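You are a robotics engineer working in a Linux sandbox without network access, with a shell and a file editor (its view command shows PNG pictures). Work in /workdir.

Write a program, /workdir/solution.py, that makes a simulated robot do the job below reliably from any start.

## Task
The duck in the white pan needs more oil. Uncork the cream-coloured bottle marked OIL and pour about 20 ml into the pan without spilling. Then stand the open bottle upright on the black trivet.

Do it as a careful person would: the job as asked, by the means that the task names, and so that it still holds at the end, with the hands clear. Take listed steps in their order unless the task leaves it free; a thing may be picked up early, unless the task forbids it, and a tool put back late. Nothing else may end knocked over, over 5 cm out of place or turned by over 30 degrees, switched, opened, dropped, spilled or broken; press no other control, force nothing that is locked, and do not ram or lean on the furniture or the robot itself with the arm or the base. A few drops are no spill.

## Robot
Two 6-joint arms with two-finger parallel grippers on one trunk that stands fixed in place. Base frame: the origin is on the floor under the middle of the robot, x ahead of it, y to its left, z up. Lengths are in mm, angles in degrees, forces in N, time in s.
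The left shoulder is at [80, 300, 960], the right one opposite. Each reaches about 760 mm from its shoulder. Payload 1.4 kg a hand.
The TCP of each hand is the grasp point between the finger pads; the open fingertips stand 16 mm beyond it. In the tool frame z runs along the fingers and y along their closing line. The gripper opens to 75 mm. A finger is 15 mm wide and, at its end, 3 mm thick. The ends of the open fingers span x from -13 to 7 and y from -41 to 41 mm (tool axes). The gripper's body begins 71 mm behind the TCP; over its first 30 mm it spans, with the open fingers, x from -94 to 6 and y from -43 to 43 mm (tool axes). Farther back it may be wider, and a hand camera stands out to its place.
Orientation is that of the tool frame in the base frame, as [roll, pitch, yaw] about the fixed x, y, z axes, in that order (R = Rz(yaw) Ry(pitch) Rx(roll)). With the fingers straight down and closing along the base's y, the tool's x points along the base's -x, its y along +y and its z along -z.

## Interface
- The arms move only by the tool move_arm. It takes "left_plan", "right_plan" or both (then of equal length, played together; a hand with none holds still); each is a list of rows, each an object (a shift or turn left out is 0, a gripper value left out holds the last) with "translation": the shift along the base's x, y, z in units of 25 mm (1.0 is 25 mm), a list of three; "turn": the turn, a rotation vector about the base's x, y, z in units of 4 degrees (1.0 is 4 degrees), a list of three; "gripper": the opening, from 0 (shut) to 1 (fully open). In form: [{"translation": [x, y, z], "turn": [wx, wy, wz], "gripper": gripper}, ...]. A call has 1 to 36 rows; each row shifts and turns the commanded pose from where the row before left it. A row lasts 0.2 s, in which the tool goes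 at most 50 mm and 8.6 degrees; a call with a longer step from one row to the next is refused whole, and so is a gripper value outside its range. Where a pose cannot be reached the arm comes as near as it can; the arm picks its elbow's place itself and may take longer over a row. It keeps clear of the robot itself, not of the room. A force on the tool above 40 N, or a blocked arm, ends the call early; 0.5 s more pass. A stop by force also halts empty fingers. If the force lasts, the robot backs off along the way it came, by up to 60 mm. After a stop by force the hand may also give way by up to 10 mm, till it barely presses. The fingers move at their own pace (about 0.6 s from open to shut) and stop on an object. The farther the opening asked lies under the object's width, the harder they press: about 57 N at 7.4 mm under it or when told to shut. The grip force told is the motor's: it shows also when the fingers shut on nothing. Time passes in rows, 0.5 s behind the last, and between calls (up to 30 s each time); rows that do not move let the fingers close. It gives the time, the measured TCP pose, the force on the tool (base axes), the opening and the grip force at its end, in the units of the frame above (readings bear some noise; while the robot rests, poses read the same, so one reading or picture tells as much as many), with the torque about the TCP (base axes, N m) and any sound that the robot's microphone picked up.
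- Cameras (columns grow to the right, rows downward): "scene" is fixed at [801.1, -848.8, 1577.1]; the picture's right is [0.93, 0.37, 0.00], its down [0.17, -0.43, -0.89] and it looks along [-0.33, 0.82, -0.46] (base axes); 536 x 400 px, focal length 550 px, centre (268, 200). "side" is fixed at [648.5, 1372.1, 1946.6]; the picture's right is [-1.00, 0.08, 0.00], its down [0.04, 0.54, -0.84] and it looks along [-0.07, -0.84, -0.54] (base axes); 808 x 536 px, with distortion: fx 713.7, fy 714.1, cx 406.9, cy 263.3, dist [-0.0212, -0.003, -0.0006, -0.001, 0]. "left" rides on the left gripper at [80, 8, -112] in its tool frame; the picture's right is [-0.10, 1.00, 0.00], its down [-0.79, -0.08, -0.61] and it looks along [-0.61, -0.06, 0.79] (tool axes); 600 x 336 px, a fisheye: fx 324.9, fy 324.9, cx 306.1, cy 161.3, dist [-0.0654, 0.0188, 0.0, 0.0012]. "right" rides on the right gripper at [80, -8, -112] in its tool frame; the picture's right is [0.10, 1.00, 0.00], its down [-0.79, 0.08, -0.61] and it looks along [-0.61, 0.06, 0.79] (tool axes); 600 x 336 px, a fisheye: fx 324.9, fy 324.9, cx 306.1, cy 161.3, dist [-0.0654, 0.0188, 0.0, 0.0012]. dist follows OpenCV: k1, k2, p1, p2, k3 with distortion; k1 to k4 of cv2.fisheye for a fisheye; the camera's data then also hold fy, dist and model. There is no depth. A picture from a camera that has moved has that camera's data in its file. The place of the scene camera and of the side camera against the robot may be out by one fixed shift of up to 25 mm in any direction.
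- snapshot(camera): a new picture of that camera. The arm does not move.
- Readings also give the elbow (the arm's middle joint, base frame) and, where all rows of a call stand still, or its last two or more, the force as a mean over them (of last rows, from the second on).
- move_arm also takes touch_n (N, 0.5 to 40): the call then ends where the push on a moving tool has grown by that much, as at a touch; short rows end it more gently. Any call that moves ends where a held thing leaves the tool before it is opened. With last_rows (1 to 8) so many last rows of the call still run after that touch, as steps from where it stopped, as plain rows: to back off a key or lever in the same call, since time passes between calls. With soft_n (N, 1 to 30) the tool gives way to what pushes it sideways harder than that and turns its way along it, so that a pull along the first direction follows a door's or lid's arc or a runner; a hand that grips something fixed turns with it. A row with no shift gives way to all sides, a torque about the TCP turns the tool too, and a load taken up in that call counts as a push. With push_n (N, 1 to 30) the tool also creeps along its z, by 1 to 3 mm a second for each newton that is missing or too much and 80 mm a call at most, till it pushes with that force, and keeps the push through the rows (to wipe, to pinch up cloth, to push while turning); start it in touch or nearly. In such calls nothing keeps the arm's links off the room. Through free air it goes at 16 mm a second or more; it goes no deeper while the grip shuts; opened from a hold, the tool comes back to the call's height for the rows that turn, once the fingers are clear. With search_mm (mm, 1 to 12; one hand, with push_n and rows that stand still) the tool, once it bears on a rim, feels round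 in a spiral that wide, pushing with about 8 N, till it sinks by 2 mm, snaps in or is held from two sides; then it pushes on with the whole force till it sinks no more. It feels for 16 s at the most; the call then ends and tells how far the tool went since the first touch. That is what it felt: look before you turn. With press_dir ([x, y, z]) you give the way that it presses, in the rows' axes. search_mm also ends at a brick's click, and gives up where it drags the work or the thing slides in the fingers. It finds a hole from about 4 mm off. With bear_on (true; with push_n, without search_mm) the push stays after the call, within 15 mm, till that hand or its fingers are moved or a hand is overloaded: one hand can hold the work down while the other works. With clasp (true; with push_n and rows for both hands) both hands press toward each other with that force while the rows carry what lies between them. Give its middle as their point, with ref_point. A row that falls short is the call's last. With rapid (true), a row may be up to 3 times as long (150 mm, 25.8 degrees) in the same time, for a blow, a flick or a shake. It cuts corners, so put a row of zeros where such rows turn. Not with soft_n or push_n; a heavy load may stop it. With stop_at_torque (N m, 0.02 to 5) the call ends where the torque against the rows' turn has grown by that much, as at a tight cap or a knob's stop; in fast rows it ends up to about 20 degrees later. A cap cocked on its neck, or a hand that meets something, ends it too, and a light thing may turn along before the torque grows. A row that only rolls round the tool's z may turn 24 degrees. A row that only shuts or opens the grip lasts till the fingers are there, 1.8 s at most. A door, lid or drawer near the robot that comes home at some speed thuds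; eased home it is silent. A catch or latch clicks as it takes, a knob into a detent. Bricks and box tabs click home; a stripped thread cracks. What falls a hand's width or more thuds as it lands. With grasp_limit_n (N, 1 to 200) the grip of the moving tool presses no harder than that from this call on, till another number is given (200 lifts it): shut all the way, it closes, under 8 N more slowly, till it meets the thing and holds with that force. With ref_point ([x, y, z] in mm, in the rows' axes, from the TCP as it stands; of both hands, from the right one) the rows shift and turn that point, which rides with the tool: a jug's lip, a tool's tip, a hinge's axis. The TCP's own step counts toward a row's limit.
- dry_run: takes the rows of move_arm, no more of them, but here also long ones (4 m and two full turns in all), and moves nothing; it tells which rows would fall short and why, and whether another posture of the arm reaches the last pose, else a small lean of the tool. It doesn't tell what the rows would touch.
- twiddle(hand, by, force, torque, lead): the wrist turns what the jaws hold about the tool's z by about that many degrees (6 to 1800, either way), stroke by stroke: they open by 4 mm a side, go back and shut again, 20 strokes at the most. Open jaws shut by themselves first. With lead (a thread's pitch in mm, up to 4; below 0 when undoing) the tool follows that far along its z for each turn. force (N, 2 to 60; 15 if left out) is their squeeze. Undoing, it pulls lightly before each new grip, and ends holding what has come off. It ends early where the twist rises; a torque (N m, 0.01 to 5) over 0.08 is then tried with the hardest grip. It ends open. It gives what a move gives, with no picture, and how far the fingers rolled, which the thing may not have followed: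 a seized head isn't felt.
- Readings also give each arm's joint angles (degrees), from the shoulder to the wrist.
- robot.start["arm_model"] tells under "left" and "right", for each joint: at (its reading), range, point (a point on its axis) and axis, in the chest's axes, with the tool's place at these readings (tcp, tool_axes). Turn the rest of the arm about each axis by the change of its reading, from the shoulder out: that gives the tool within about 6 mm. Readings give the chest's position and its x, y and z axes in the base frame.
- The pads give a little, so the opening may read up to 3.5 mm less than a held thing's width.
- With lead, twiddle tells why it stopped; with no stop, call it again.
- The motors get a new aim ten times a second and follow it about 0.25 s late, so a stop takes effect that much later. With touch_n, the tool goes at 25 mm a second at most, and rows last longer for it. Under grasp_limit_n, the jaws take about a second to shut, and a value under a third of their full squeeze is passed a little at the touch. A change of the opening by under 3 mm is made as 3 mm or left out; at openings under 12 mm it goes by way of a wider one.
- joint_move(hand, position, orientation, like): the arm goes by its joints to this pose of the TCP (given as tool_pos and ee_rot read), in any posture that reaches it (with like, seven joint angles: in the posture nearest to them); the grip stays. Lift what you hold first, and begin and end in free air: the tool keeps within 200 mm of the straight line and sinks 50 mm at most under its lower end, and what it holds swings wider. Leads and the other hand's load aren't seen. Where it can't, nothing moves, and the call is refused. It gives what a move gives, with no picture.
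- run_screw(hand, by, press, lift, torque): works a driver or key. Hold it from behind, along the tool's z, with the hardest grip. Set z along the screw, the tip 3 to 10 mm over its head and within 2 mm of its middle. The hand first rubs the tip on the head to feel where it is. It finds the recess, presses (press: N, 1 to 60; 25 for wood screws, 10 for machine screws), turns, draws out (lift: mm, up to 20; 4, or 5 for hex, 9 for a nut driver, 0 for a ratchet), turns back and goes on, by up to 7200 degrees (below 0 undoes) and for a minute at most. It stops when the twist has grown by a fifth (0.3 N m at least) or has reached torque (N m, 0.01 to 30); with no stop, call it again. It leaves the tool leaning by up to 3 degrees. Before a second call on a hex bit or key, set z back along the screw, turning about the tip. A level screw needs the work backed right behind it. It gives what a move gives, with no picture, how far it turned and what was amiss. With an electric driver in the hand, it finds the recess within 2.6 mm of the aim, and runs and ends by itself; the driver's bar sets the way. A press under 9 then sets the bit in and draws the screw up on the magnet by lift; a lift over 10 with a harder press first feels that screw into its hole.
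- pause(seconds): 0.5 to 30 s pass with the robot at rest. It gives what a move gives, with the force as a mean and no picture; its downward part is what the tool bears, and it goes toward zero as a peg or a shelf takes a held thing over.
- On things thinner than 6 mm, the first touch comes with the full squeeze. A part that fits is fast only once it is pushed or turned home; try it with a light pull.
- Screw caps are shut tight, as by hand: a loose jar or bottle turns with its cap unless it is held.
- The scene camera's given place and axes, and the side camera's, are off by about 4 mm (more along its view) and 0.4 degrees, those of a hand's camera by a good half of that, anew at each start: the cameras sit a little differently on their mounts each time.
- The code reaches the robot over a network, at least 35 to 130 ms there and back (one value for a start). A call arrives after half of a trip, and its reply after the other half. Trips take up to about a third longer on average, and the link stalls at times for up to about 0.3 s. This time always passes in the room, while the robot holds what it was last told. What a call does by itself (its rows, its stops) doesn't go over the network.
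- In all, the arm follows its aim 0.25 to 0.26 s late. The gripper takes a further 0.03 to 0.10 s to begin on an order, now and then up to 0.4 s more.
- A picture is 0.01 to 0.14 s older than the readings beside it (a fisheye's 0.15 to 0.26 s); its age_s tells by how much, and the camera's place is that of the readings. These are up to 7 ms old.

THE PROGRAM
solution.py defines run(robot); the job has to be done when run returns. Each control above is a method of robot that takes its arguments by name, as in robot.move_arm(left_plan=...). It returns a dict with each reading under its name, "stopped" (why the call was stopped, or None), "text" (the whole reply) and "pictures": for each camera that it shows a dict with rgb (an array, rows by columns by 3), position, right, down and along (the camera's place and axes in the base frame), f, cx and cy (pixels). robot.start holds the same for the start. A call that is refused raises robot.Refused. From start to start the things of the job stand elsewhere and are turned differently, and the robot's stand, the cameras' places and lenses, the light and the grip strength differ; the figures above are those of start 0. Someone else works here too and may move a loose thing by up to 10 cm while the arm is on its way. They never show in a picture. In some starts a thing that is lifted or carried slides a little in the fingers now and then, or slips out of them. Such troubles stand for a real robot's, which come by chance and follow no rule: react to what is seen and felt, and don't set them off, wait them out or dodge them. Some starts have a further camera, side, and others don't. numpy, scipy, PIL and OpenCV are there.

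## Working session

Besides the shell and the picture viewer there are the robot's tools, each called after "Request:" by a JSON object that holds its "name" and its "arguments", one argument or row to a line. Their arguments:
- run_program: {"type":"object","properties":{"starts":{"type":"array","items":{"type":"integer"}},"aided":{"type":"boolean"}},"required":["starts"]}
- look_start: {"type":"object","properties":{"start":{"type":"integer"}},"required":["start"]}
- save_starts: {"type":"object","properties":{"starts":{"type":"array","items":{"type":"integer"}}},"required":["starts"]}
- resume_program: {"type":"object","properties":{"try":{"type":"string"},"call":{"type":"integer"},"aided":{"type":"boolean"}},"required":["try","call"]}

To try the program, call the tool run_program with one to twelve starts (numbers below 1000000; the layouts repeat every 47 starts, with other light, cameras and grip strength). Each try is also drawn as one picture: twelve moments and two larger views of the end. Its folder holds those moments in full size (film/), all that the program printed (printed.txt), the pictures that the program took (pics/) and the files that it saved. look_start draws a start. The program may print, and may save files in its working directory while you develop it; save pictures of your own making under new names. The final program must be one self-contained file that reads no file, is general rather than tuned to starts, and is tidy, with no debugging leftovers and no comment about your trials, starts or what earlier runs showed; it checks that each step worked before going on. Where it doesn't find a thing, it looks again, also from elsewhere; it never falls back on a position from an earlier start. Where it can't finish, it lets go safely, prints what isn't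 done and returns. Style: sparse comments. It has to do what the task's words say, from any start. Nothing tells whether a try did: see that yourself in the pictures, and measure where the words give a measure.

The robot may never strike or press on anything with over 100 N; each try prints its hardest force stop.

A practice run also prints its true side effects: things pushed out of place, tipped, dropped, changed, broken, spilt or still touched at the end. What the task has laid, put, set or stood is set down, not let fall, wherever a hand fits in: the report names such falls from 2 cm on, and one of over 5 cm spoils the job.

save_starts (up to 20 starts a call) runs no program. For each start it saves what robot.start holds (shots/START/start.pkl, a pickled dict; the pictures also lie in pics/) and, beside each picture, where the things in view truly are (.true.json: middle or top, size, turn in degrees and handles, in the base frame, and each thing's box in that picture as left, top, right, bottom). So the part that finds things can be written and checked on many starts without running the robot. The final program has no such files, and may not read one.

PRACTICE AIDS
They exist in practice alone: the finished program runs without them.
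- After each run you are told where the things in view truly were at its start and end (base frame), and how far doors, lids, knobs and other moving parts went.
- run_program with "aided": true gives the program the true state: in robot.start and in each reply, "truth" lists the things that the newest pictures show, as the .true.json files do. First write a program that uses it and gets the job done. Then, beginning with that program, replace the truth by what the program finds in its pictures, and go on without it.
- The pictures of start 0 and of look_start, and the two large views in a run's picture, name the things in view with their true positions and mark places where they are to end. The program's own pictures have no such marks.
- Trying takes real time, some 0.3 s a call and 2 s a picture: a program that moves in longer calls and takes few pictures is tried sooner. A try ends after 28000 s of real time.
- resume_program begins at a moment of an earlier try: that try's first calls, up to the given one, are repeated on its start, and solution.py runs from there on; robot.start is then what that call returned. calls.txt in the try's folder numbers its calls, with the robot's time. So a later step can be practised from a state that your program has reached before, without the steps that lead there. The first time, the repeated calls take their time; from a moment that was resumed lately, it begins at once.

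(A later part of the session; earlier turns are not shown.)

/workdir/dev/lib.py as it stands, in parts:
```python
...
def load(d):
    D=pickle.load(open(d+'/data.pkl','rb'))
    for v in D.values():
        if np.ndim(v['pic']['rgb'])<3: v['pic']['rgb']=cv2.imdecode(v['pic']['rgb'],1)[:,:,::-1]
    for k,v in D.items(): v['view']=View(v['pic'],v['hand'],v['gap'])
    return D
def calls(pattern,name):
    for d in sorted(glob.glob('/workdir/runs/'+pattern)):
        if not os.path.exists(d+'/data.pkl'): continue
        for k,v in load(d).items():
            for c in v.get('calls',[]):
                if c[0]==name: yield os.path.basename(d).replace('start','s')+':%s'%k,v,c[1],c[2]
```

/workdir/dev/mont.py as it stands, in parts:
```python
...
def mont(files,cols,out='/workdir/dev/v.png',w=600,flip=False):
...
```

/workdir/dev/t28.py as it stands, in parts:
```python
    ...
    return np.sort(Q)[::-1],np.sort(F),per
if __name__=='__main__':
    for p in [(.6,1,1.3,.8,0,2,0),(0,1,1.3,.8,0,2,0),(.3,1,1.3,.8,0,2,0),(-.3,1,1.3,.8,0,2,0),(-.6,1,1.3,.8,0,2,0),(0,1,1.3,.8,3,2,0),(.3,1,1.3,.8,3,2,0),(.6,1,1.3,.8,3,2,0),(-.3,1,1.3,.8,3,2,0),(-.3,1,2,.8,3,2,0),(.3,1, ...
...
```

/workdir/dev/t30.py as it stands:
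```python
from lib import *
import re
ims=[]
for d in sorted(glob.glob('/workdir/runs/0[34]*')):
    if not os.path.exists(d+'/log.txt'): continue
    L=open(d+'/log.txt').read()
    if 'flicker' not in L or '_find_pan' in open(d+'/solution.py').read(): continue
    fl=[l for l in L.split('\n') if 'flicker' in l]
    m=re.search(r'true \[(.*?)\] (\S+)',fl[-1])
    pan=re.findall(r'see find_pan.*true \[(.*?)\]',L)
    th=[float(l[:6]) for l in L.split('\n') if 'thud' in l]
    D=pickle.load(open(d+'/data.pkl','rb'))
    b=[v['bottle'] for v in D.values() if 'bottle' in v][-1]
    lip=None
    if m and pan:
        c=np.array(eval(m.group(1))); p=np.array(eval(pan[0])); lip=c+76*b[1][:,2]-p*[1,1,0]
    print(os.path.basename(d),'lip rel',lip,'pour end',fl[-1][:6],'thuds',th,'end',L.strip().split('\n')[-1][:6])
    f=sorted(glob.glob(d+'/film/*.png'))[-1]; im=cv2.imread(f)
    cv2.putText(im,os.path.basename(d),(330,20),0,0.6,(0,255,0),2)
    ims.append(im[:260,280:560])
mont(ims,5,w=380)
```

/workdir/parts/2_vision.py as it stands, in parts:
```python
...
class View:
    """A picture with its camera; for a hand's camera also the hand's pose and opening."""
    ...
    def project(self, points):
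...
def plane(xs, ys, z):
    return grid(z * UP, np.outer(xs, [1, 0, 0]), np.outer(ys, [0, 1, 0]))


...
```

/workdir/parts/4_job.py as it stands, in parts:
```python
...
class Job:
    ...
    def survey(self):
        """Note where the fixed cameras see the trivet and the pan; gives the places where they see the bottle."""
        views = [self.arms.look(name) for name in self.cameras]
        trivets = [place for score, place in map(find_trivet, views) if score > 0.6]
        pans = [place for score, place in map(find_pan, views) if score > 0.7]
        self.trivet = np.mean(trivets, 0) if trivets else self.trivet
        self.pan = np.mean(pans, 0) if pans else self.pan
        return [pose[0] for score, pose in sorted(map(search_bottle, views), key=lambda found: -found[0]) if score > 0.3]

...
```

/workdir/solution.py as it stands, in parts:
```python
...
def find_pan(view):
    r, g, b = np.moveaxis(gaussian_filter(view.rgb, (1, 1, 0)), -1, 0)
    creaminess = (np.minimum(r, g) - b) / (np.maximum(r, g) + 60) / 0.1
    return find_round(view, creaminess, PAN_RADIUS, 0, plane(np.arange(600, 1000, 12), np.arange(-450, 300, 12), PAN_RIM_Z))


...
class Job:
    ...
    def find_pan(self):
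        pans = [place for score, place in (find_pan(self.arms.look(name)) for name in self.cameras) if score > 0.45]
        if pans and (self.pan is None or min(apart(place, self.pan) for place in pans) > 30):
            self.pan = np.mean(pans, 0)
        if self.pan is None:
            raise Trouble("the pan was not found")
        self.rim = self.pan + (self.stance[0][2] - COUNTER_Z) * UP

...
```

View /workdir/dev/v.png

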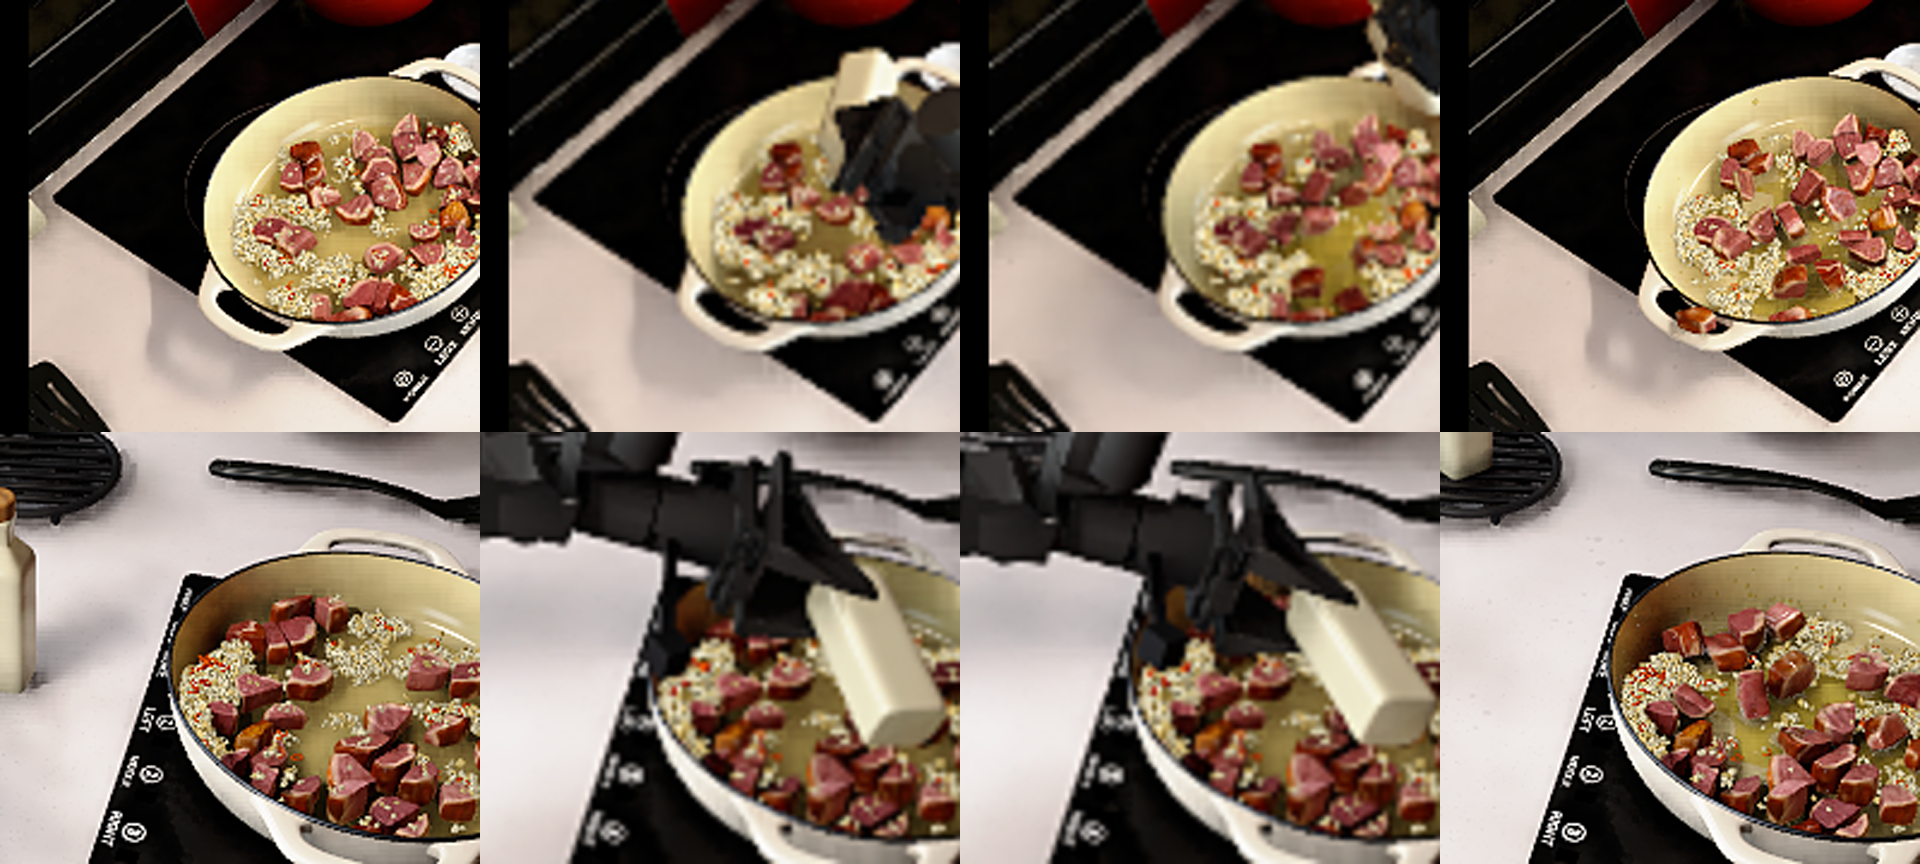

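```bash
cd /workdir/dev; timeout 560 python t30.py 2>&1 | cut -c1-200; ls ../runs | cut -c1-3 | uniq -c | tr '\n' ' '
```

```text
032_start0 lip rel [ -35.1  -20.1 1025.3] pour end  166.5 thuds [] end  166.5
032_start11 lip rel [ -45.6  -19.  1029.7] pour end  170.5 thuds [] end  170.5
032_start6 lip rel [ -45.4  -29.5 1025.4] pour end  173.8 thuds [] end  173.8
034_start15 lip rel [ -31.    -6.7 1010.6] pour end  227.4 thuds [237.6, 246.4] end  248.6
034_start7 lip rel [ -40.6  -17.7 1007.5] pour end  154.3 thuds [] end  183.5
036_start10 lip rel [ -24.2  -38.7 1024.4] pour end  244.9 thuds [] end  291.4
036_start15 lip rel [ -45.4    1.  1020.7] pour end  171.9 thuds [] end  202.5
036_start18 lip rel [ -58.4  -28.7 1019.8] pour end  184.1 thuds [] end  218.4
036_start21 lip rel [ -49.7  -38.2 1012.3] pour end  153.8 thuds [] end  183.3
041_start10 lip rel [-40.  -38.  993.8] pour end  234.8 thuds [] end  267.4
041_start15 lip rel [ -64.3   -4.4 1031.8] pour end  216.2 thuds [] end  249.5
041_start19 lip rel [ -63.   -62.9 1024.6] pour end  237.8 thuds [245.4, 248.9, 252.9, 259.2, 262.4, 264.1, 268.3] end  268.3
041_start20 lip rel [ -66.5  -24.2 1024.4] pour end  241.5 thuds [251.7, 260.3, 270.6] end  270.6
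042_start10 lip rel [-46.7 -39.5 991. ] pour end  169.0 thuds [186.1] end  200.6
042_start19 lip rel [ -55.3  -61.6 1021.1] pour end  206.9 thuds [217.1, 220.9] end  238.3
042_start20 lip rel [ -72.6  -20.4 1036.3] pour end  154.1 thuds [168.3] end  186.8
042_start22 lip rel [ -51.5  -26.6 1039.2] pour end  170.5 thuds [] end  242.0
046_start10 lip rel [-33.3  32.6 995.7] pour end  192.1 thuds [209.3] end  223.0
046_start20 lip rel [ -19.8   22.9 1030.7] pour end  152.9 thuds [] end  184.6
046_start25 lip rel [ -46.8   21.7 1005.1] pour end  226.8 thuds [234.4] end  259.3
046_start31 lip rel [ -38.5   31.8 1006.6] pour end  193.6 thuds [] end  228.5
046_start4 lip rel [ -67.     4.5 1024.2] pour end  173.9 thuds [] end  205.2
046_start8 lip rel [-70.8  16.9 998.9] pour end  157.4 thuds [] end  187.2
048_start33 lip rel None pour end  153.2 thuds [] end  198.5
048_start34 lip rel None pour end  168.1 thuds [] end  199.8
048_start35 lip rel None pour end  149.2 thuds [] end  181.3
048_start36 lip rel None pour end  177.2 thuds [] end  207.1
048_start37 lip rel None pour end  245.0 thuds [] end  278.5
048_start38 lip rel None pour end  180.9 thuds [] end  213.3
      1 003       1 004       1 005       1 006       1 007       1 008       1 009       1 010       1 011       1 012       6 013       3 014       2 015       1 016       1 017       1 018       1 019       1 020       6 021       1 022       4 023       6 024       1 025       1 026       1 027       1 028       1 029       2 030       4 031       4 032       6 033       2 034       4 035       4 036       1 037       1 038       1 039       1 040       4 041       4 042       1 043       1 044       1 045       6 046       8 047       6 048 
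```

View /workdir/dev/v.png

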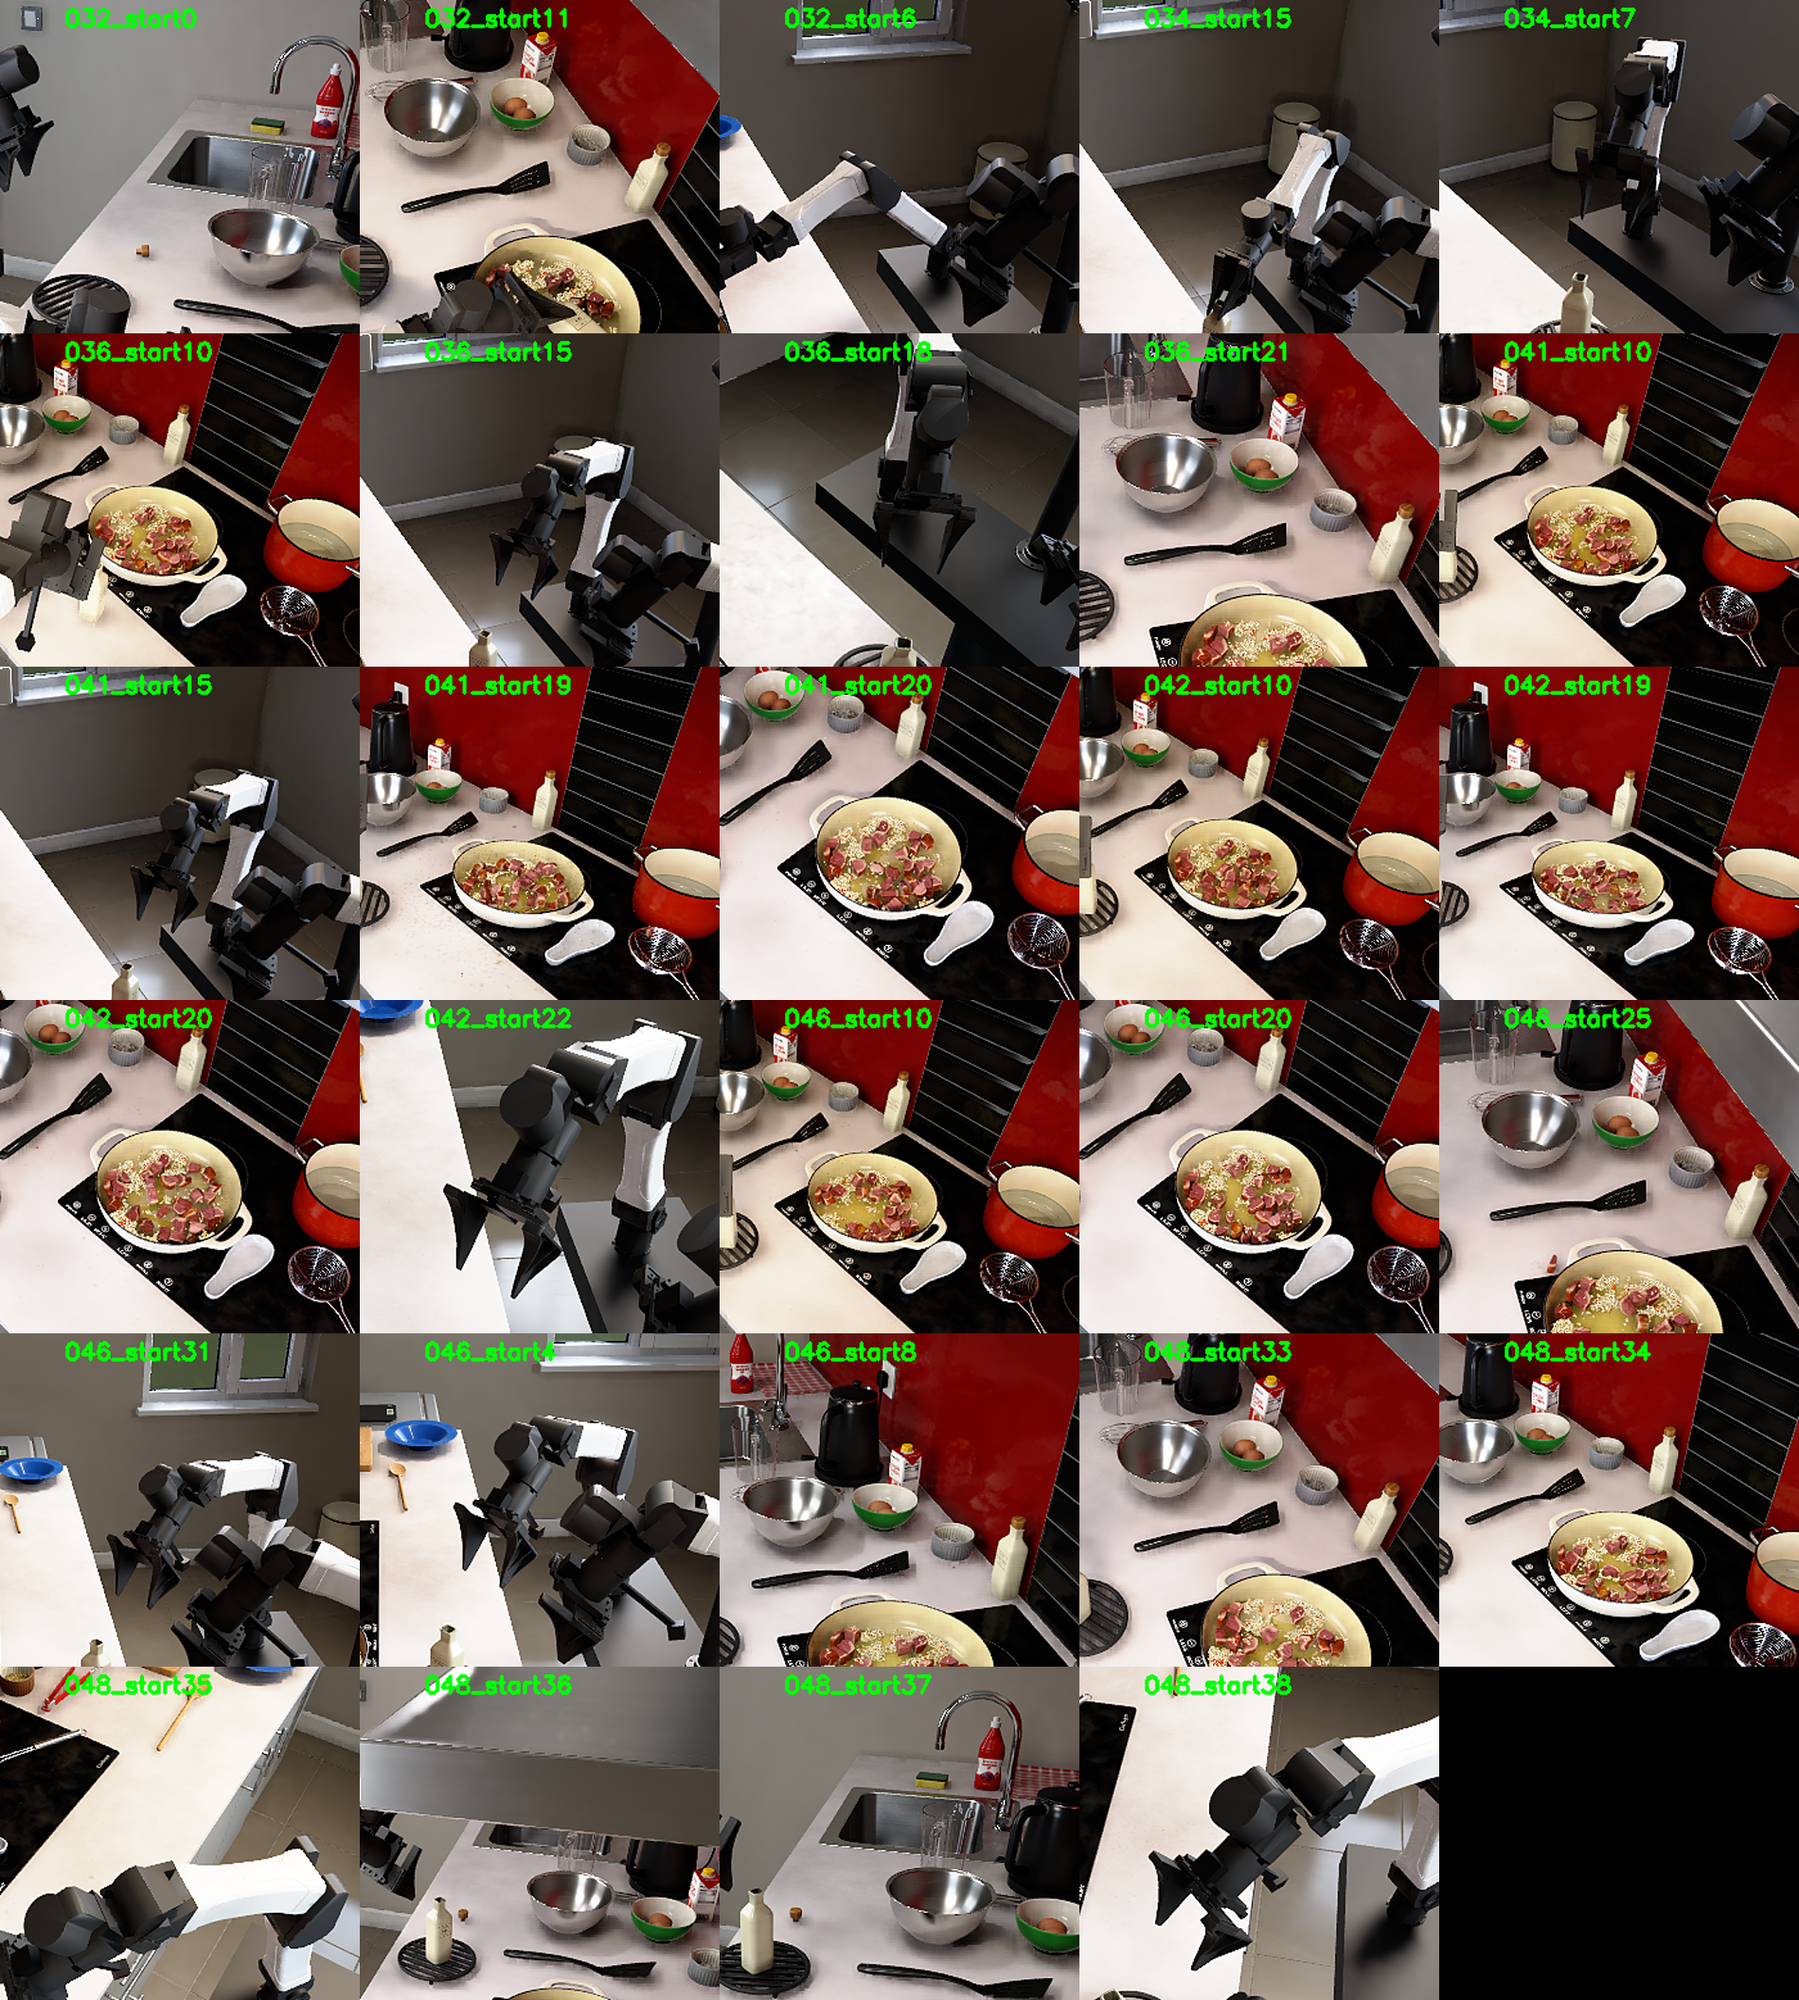

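```bash
cd /workdir/dev; cat > t42.py <<'E'
from lib import *
def topdown(d,which,half=160,k=1.15,z=918):
    D=pickle.load(open(d+'/data.pkl','rb'))
    v=[v for v in D.values() if v['camera']=='scene'][0]
    P=[c[2][1] for u in D.values() if u['camera']=='scene' for c in u['calls'] if c[0]=='find_pan'][0]
    view=View(v['pic'])
    out=[]
    for w in which:
        f=sorted(glob.glob(d+'/film/*.png'))[w]; im=cv2.imread(f); off=(im.shape[1]-view.rgb.shape[1])//2
        if im.shape[0]!=view.rgb.shape[0]: print('size',im.shape,view.rgb.shape)
        s=np.arange(half,-half,-1/k); pts=plane(s,s,z)+P*[1,1,0]
        px=view.project(pts)+[off,0]
        o=cv2.remap(im,px.astype(np.float32),None,cv2.INTER_CUBIC)
        out.append(o)
    return out
if __name__=='__main__':
    ims=[]
    for d in sorted(sum([glob.glob('/workdir/runs/'+g) for g in sys.argv[1:]],[])):
        a,b=topdown(d,(0,-1))
        cv2.putText(b,os.path.basename(d),(3,18),0,0.6,(0,255,0),2); ims+= [a,b]
    mont(ims,6,w=320)
E
python t42.py '046_*' '048_*'
```

```text
(no output)
```

View /workdir/dev/v.png

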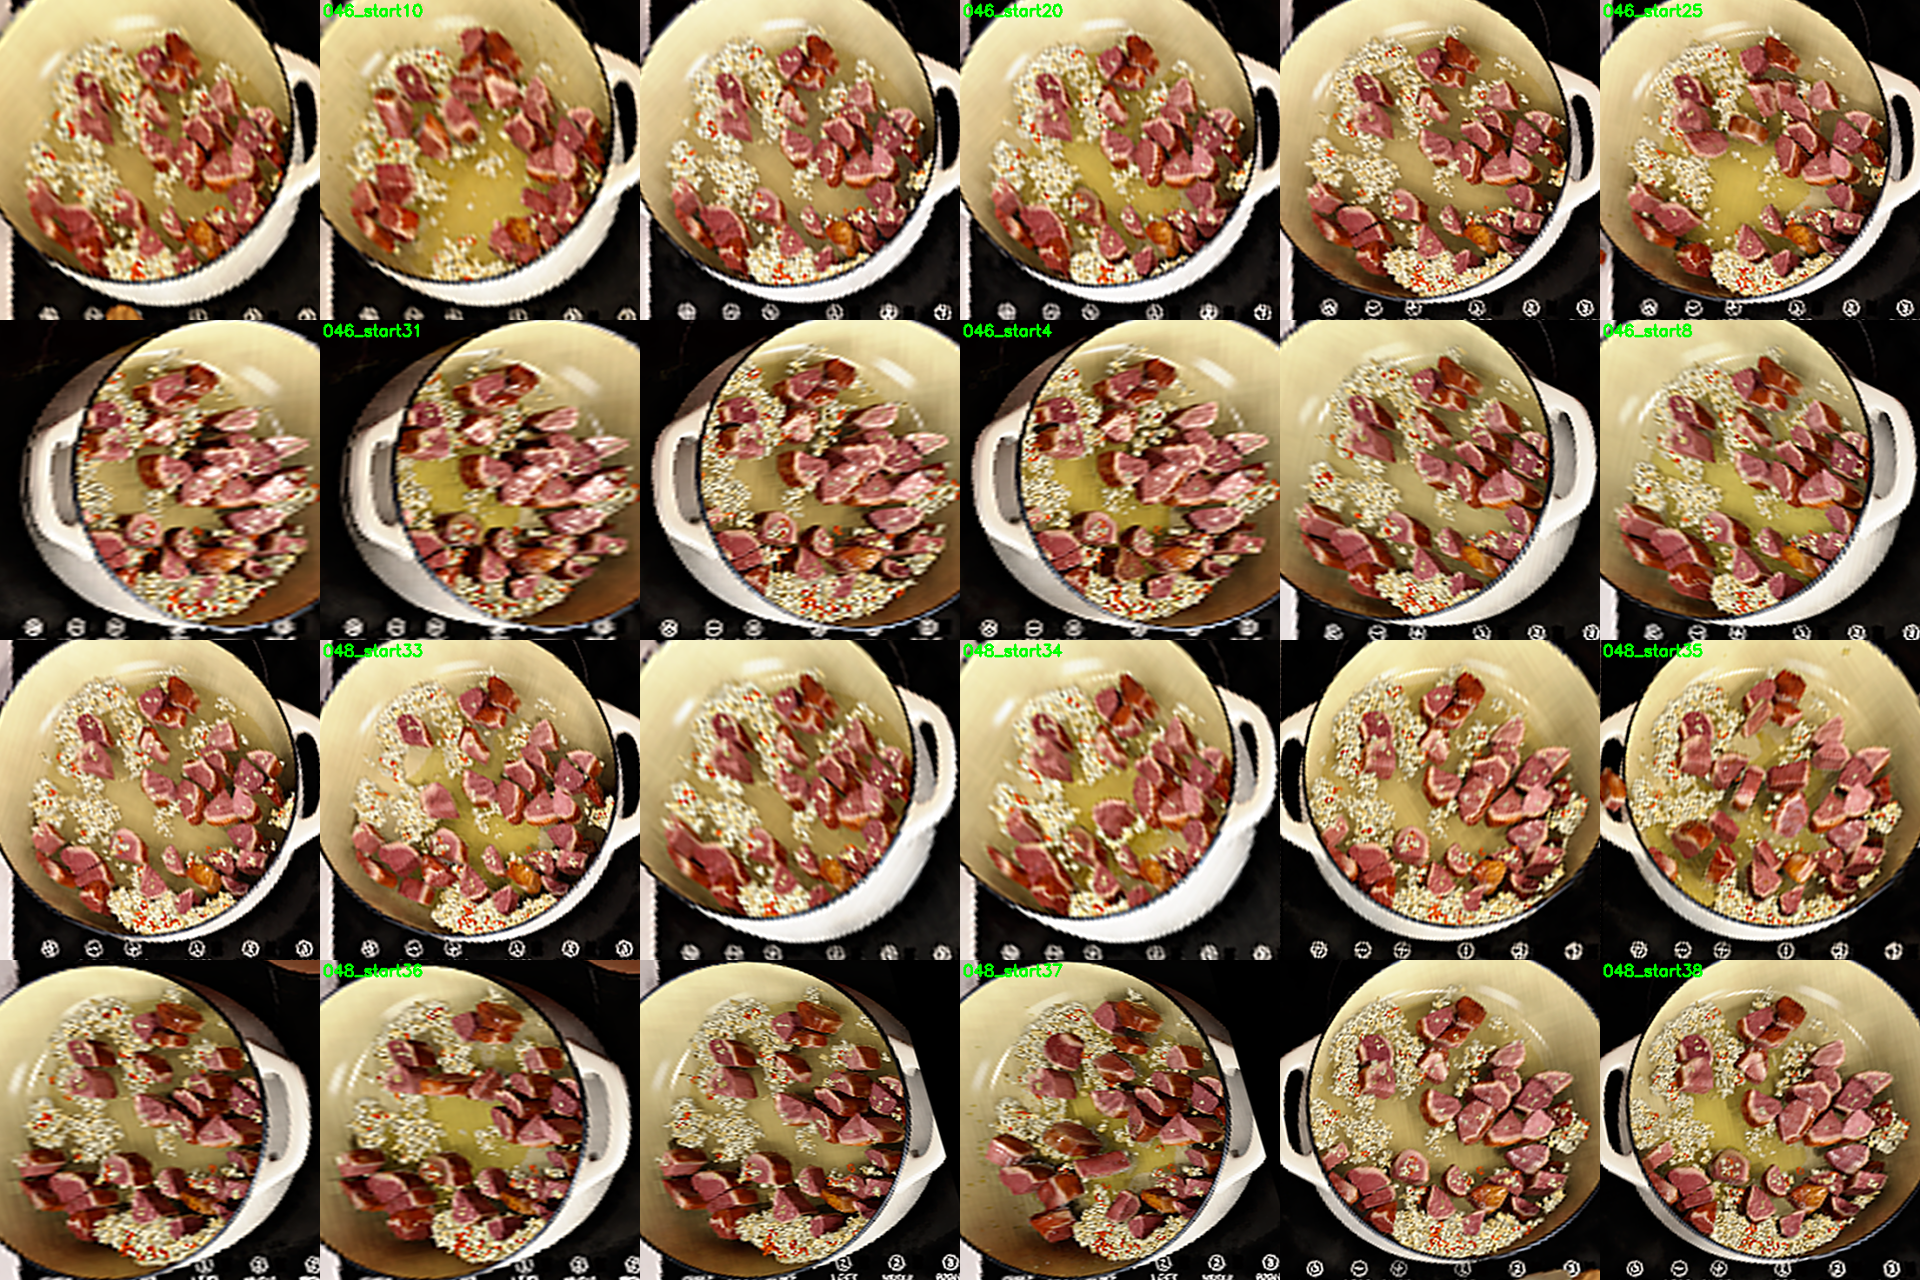

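```bash
cd /workdir/dev; python t42.py '032_*' '034_*' '036_*' '041_*' '042_*'
```

```text
(no output)
```

View /workdir/dev/v.png

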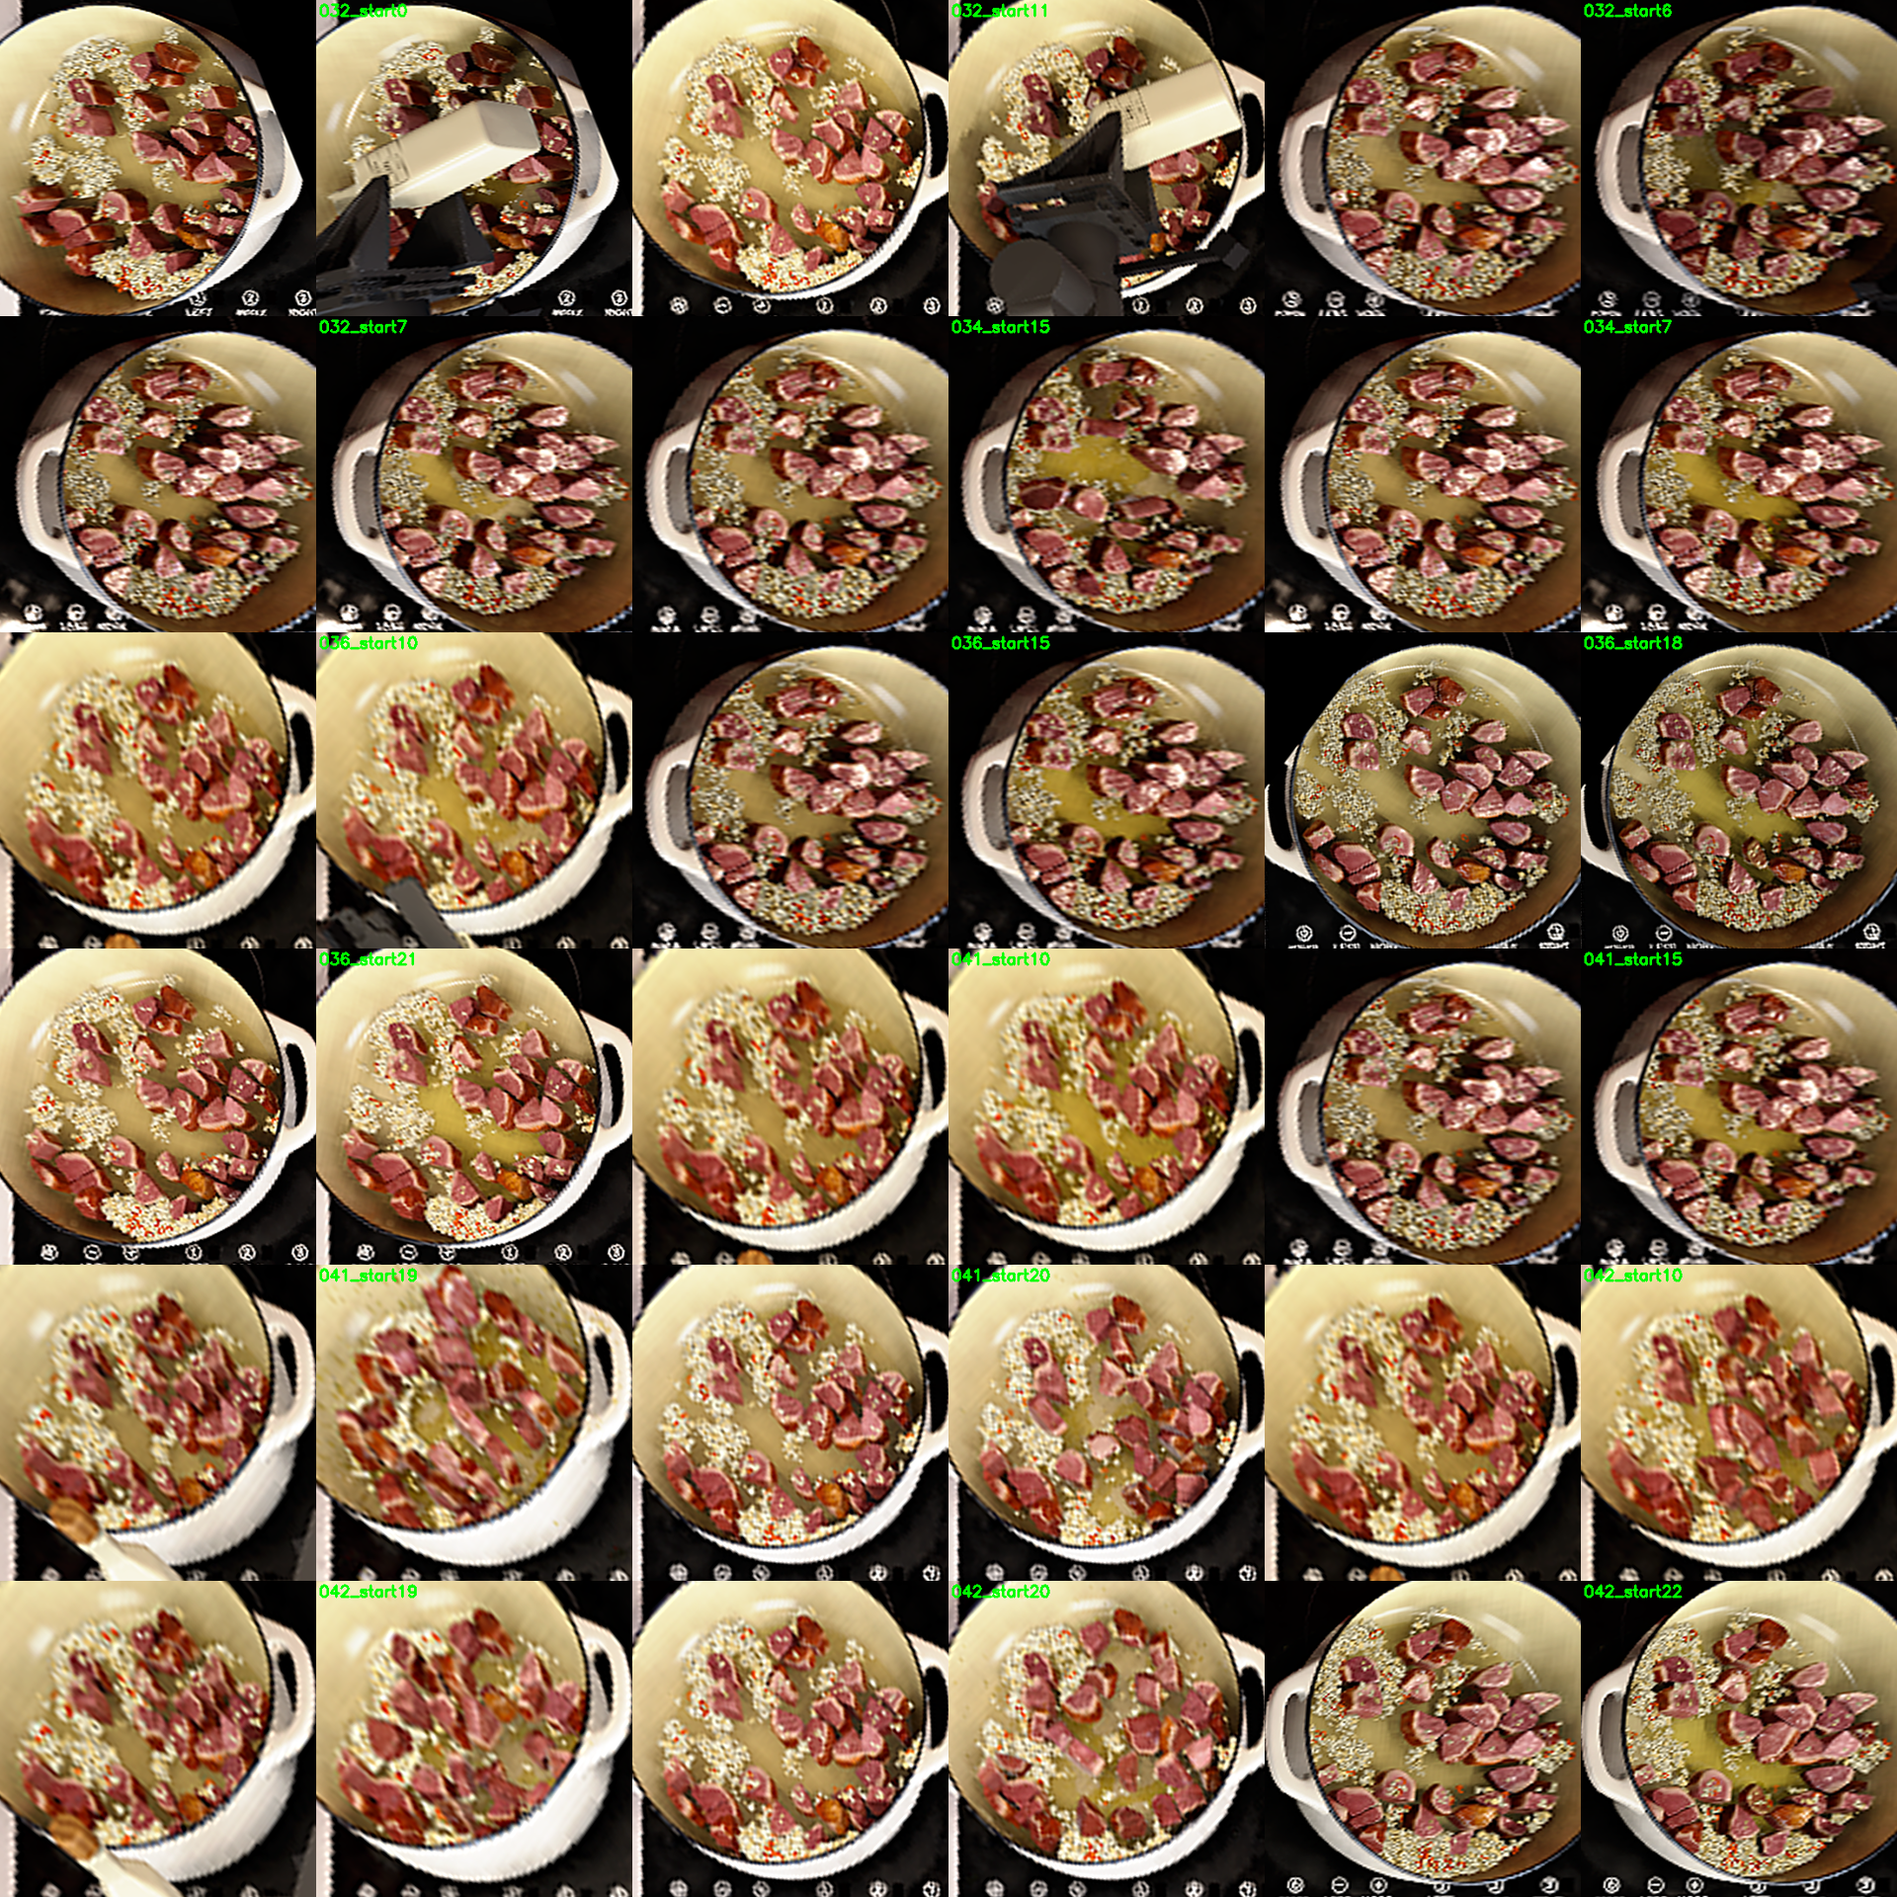

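```bash
cd /workdir/dev; cat > t43.py <<'E'
from lib import *
import re
allp={}
for d in sorted(glob.glob('/workdir/runs/0[34]*')):
    if not os.path.exists(d+'/log.txt'): continue
    L=open(d+'/log.txt').read()
    if 'flicker' not in L or '_find_pan' in open(d+'/solution.py').read(): continue
    pan=re.findall(r'see find_pan.*true \[(.*?)\]',L)
    if not pan: continue
    pan=np.array(eval(pan[0]))*[1,1,0]
    D=pickle.load(open(d+'/data.pkl','rb'))
    tt=[v['t'] for v in D.values() if 'first' in v]
    end=re.findall(r'([\d.]+) < dose',L)
    print(os.path.basename(d),'watch',min(tt),max(tt),'dose end',end)
    n=0; last=None
    for k,v in D.items():
        T=[t for t in v['truth'] or [] if 'duck' in t['name'] and 'centre' in t]
        P=[np.r_[np.array(t['centre'])-pan,t['yaw'],t['tilt']] for t in T]
        if v['t']<min(tt)+3:
            for p,t in zip(P,T): allp[tuple(np.round(p[:2]/6))]=(p,t.get('size'))
        moved=[tuple(int(x) for x in p) for p in P if abs(p[3]+90)>3 or p[4]>7]
        if moved and moved!=last and n<2: print('     %.1f'%v['t'],k,len(P),moved[:6]); n+=1
        if moved: last=moved
P=[]
for p,s in allp.values():
    if all(np.linalg.norm(p[:2]-q[0][:2])>6 for q in P): P.append((p,s))
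for p,s in sorted(P,key=lambda x:x[0][0]): print(p,s)
pickle.dump(P,open('ducks.pkl','wb'))
E
python t43.py
```

```text
032_start0 watch 103.4 166.5 dose end []
032_start11 watch 120.1 170.5 dose end []
032_start6 watch 127.4 173.8 dose end []
034_start15 watch 173.8 227.4 dose end ['234.0']
     237.6 159 13 [(-85, -49, 923, -80, 0)]
     246.4 161 7 [(-110, 44, 932, -112, 67)]
034_start7 watch 112.9 154.3 dose end ['160.9']
036_start10 watch 170.3 244.9 dose end []
036_start15 watch 100.3 171.9 dose end ['178.5']
036_start18 watch 117.8 184.1 dose end ['191.7']
036_start21 watch 95.4 153.8 dose end ['160.4']
041_start10 watch 139.7 234.8 dose end ['242.3']
041_start15 watch 142.3 216.2 dose end ['222.7']
041_start19 watch 145.5 237.8 dose end ['245.4']
     233.6 243 12 [(-51, -107, 925, -81, 20), (-9, -60, 920, -91, 8), (-79, -45, 929, -73, 48)]
     235.7 244 12 [(-27, -100, 945, -135, 41), (-1, -80, 929, -57, 12), (-66, -89, 925, -105, 116), (7, -110, 921, -143, 88), (-89, -75, 930, -100, 19), (25, -89, 920, -86, 3)]
041_start20 watch 182.3 241.5 dose end ['248.1']
     251.7 212 13 [(-34, -54, 931, -13, 112), (-69, -61, 922, -54, 91), (-89, -79, 921, -86, 0), (-38, -89, 922, -102, 0), (-79, -29, 922, 142, 92), (0, -65, 918, -106, 0)]
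     251.7 213 13 [(-71, -61, 923, -54, 85), (-89, -79, 921, -86, 0), (-22, -45, 924, -129, 89), (-38, -89, 922, -102, 0), (-11, -92, 925, -85, 0), (-84, -24, 920, 131, 84)]
042_start10 watch 97.4 169.0 dose end ['175.6']
     182.8 197 8 [(-103, -31, 920, 148, 160)]
     187.0 198 8 [(-112, -31, 926, -105, 25), (-90, -27, 919, 156, 153)]
042_start19 watch 147.2 206.9 dose end ['213.5']
     217.1 184 11 [(-67, -86, 927, 109, 169), (-83, -62, 922, -120, 32), (-6, -93, 926, -75, 4), (-45, -52, 927, 117, 89), (-5, -62, 920, -94, 8), (-68, -29, 921, -116, 172)]
     217.1 185 10 [(-79, -83, 925, 33, 33), (-12, -98, 927, -76, 8), (-83, -60, 922, -122, 32), (-10, -72, 926, -124, 56), (-67, -31, 920, -135, 176), (-43, -35, 925, 155, 94)]
042_start20 watch 102.5 154.1 dose end ['160.7']
     164.2 175 13 [(-66, -92, 922, -102, 91), (-91, -67, 922, -32, 87), (-60, -55, 920, -114, 0), (-48, -108, 921, -102, 0), (-97, -37, 921, 75, 90), (-81, -7, 927, -58, 96)]
     164.2 176 13 [(-65, -91, 920, -106, 93), (-90, -67, 922, -31, 83), (-60, -55, 920, -114, 0), (-47, -109, 921, -103, 0), (-39, -85, 922, -86, 0), (-97, -37, 921, 70, 87)]
042_start22 watch 111.0 170.5 dose end ['177.1']
046_start10 watch 121.5 192.1 dose end ['198.7']
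     202.3 210 13 [(-16, -21, 931, -118, 94), (-62, -21, 919, -105, 3)]
     202.3 211 13 [(-22, -26, 930, -121, 91)]
046_start20 watch 102.0 152.9 dose end ['160.4']
046_start25 watch 145.2 226.8 dose end ['234.4']
     238.2 252 13 [(17, -50, 924, -94, 0)]
     242.4 254 6 [(-89, 184, 909, -97, 177), (-102, 63, 924, -97, 0), (-60, 79, 920, -86, 0)]
046_start31 watch 104.6 193.6 dose end ['201.3']
046_start4 watch 115.4 173.9 dose end ['181.5']
046_start8 watch 107.1 157.4 dose end ['165.0']
[-105.  -26.  921.  -90.    0.] [22.0, 25.0, 23.0]
[-102.   64.  924.  -90.    0.] [25.0, 32.0, 28.0]
[-90. -80. 921. -90.   0.] [32.0, 19.0, 22.0]
[-85.   3. 919. -90.   0.] [30.0, 38.0, 19.0]
[-80. -44. 923. -90.   0.] [31.0, 25.0, 27.0]
[-79.  66. 920. -90.   0.] [33.0, 23.0, 21.0]
[-72. 103. 924. -90.   4.] [30.0, 31.0, 28.0]
[-66. -98. 924. -90.   0.] [35.0, 16.0, 29.0]
[-66. -60. 920. -90.   0.] [34.0, 25.0, 20.0]
[-64.  76. 920. -90.   0.] [41.0, 31.0, 21.0]
[-61. -13. 918. -90.   0.] [22.0, 32.0, 16.0]
[ -50. -108.  921.  -90.    0.] [23.0, 14.0, 22.0]
[-47.  33. 919. -90.   0.] [34.0, 34.0, 19.0]
[-42. -84. 922. -90.   0.] [35.0, 25.0, 25.0]
[-10. -89. 925. -90.   0.] [25.0, 27.0, 31.0]
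[ -9. -60. 918. -90.   0.] [34.0, 33.0, 17.0]
[ -5. -32. 922. -90.   0.] [31.0, 39.0, 25.0]
[   4. -114.  924.  -90.    0.] [22.0, 22.0, 28.0]
[ 12.   1. 918. -90.   0.] [34.0, 34.0, 17.0]
[ 18. -45. 924. -90.   0.] [36.0, 30.0, 29.0]
[ 22. -90. 919. -90.   0.] [32.0, 33.0, 19.0]
[  33. -105.  924.  -90.    0.] [33.0, 21.0, 28.0]
[ 36. -58. 923. -90.   0.] [27.0, 25.0, 27.0]
[ 54.  10. 921. -90.   0.] [31.0, 33.0, 22.0]
[ 63. -62. 922. -90.   0.] [31.0, 22.0, 25.0]
```

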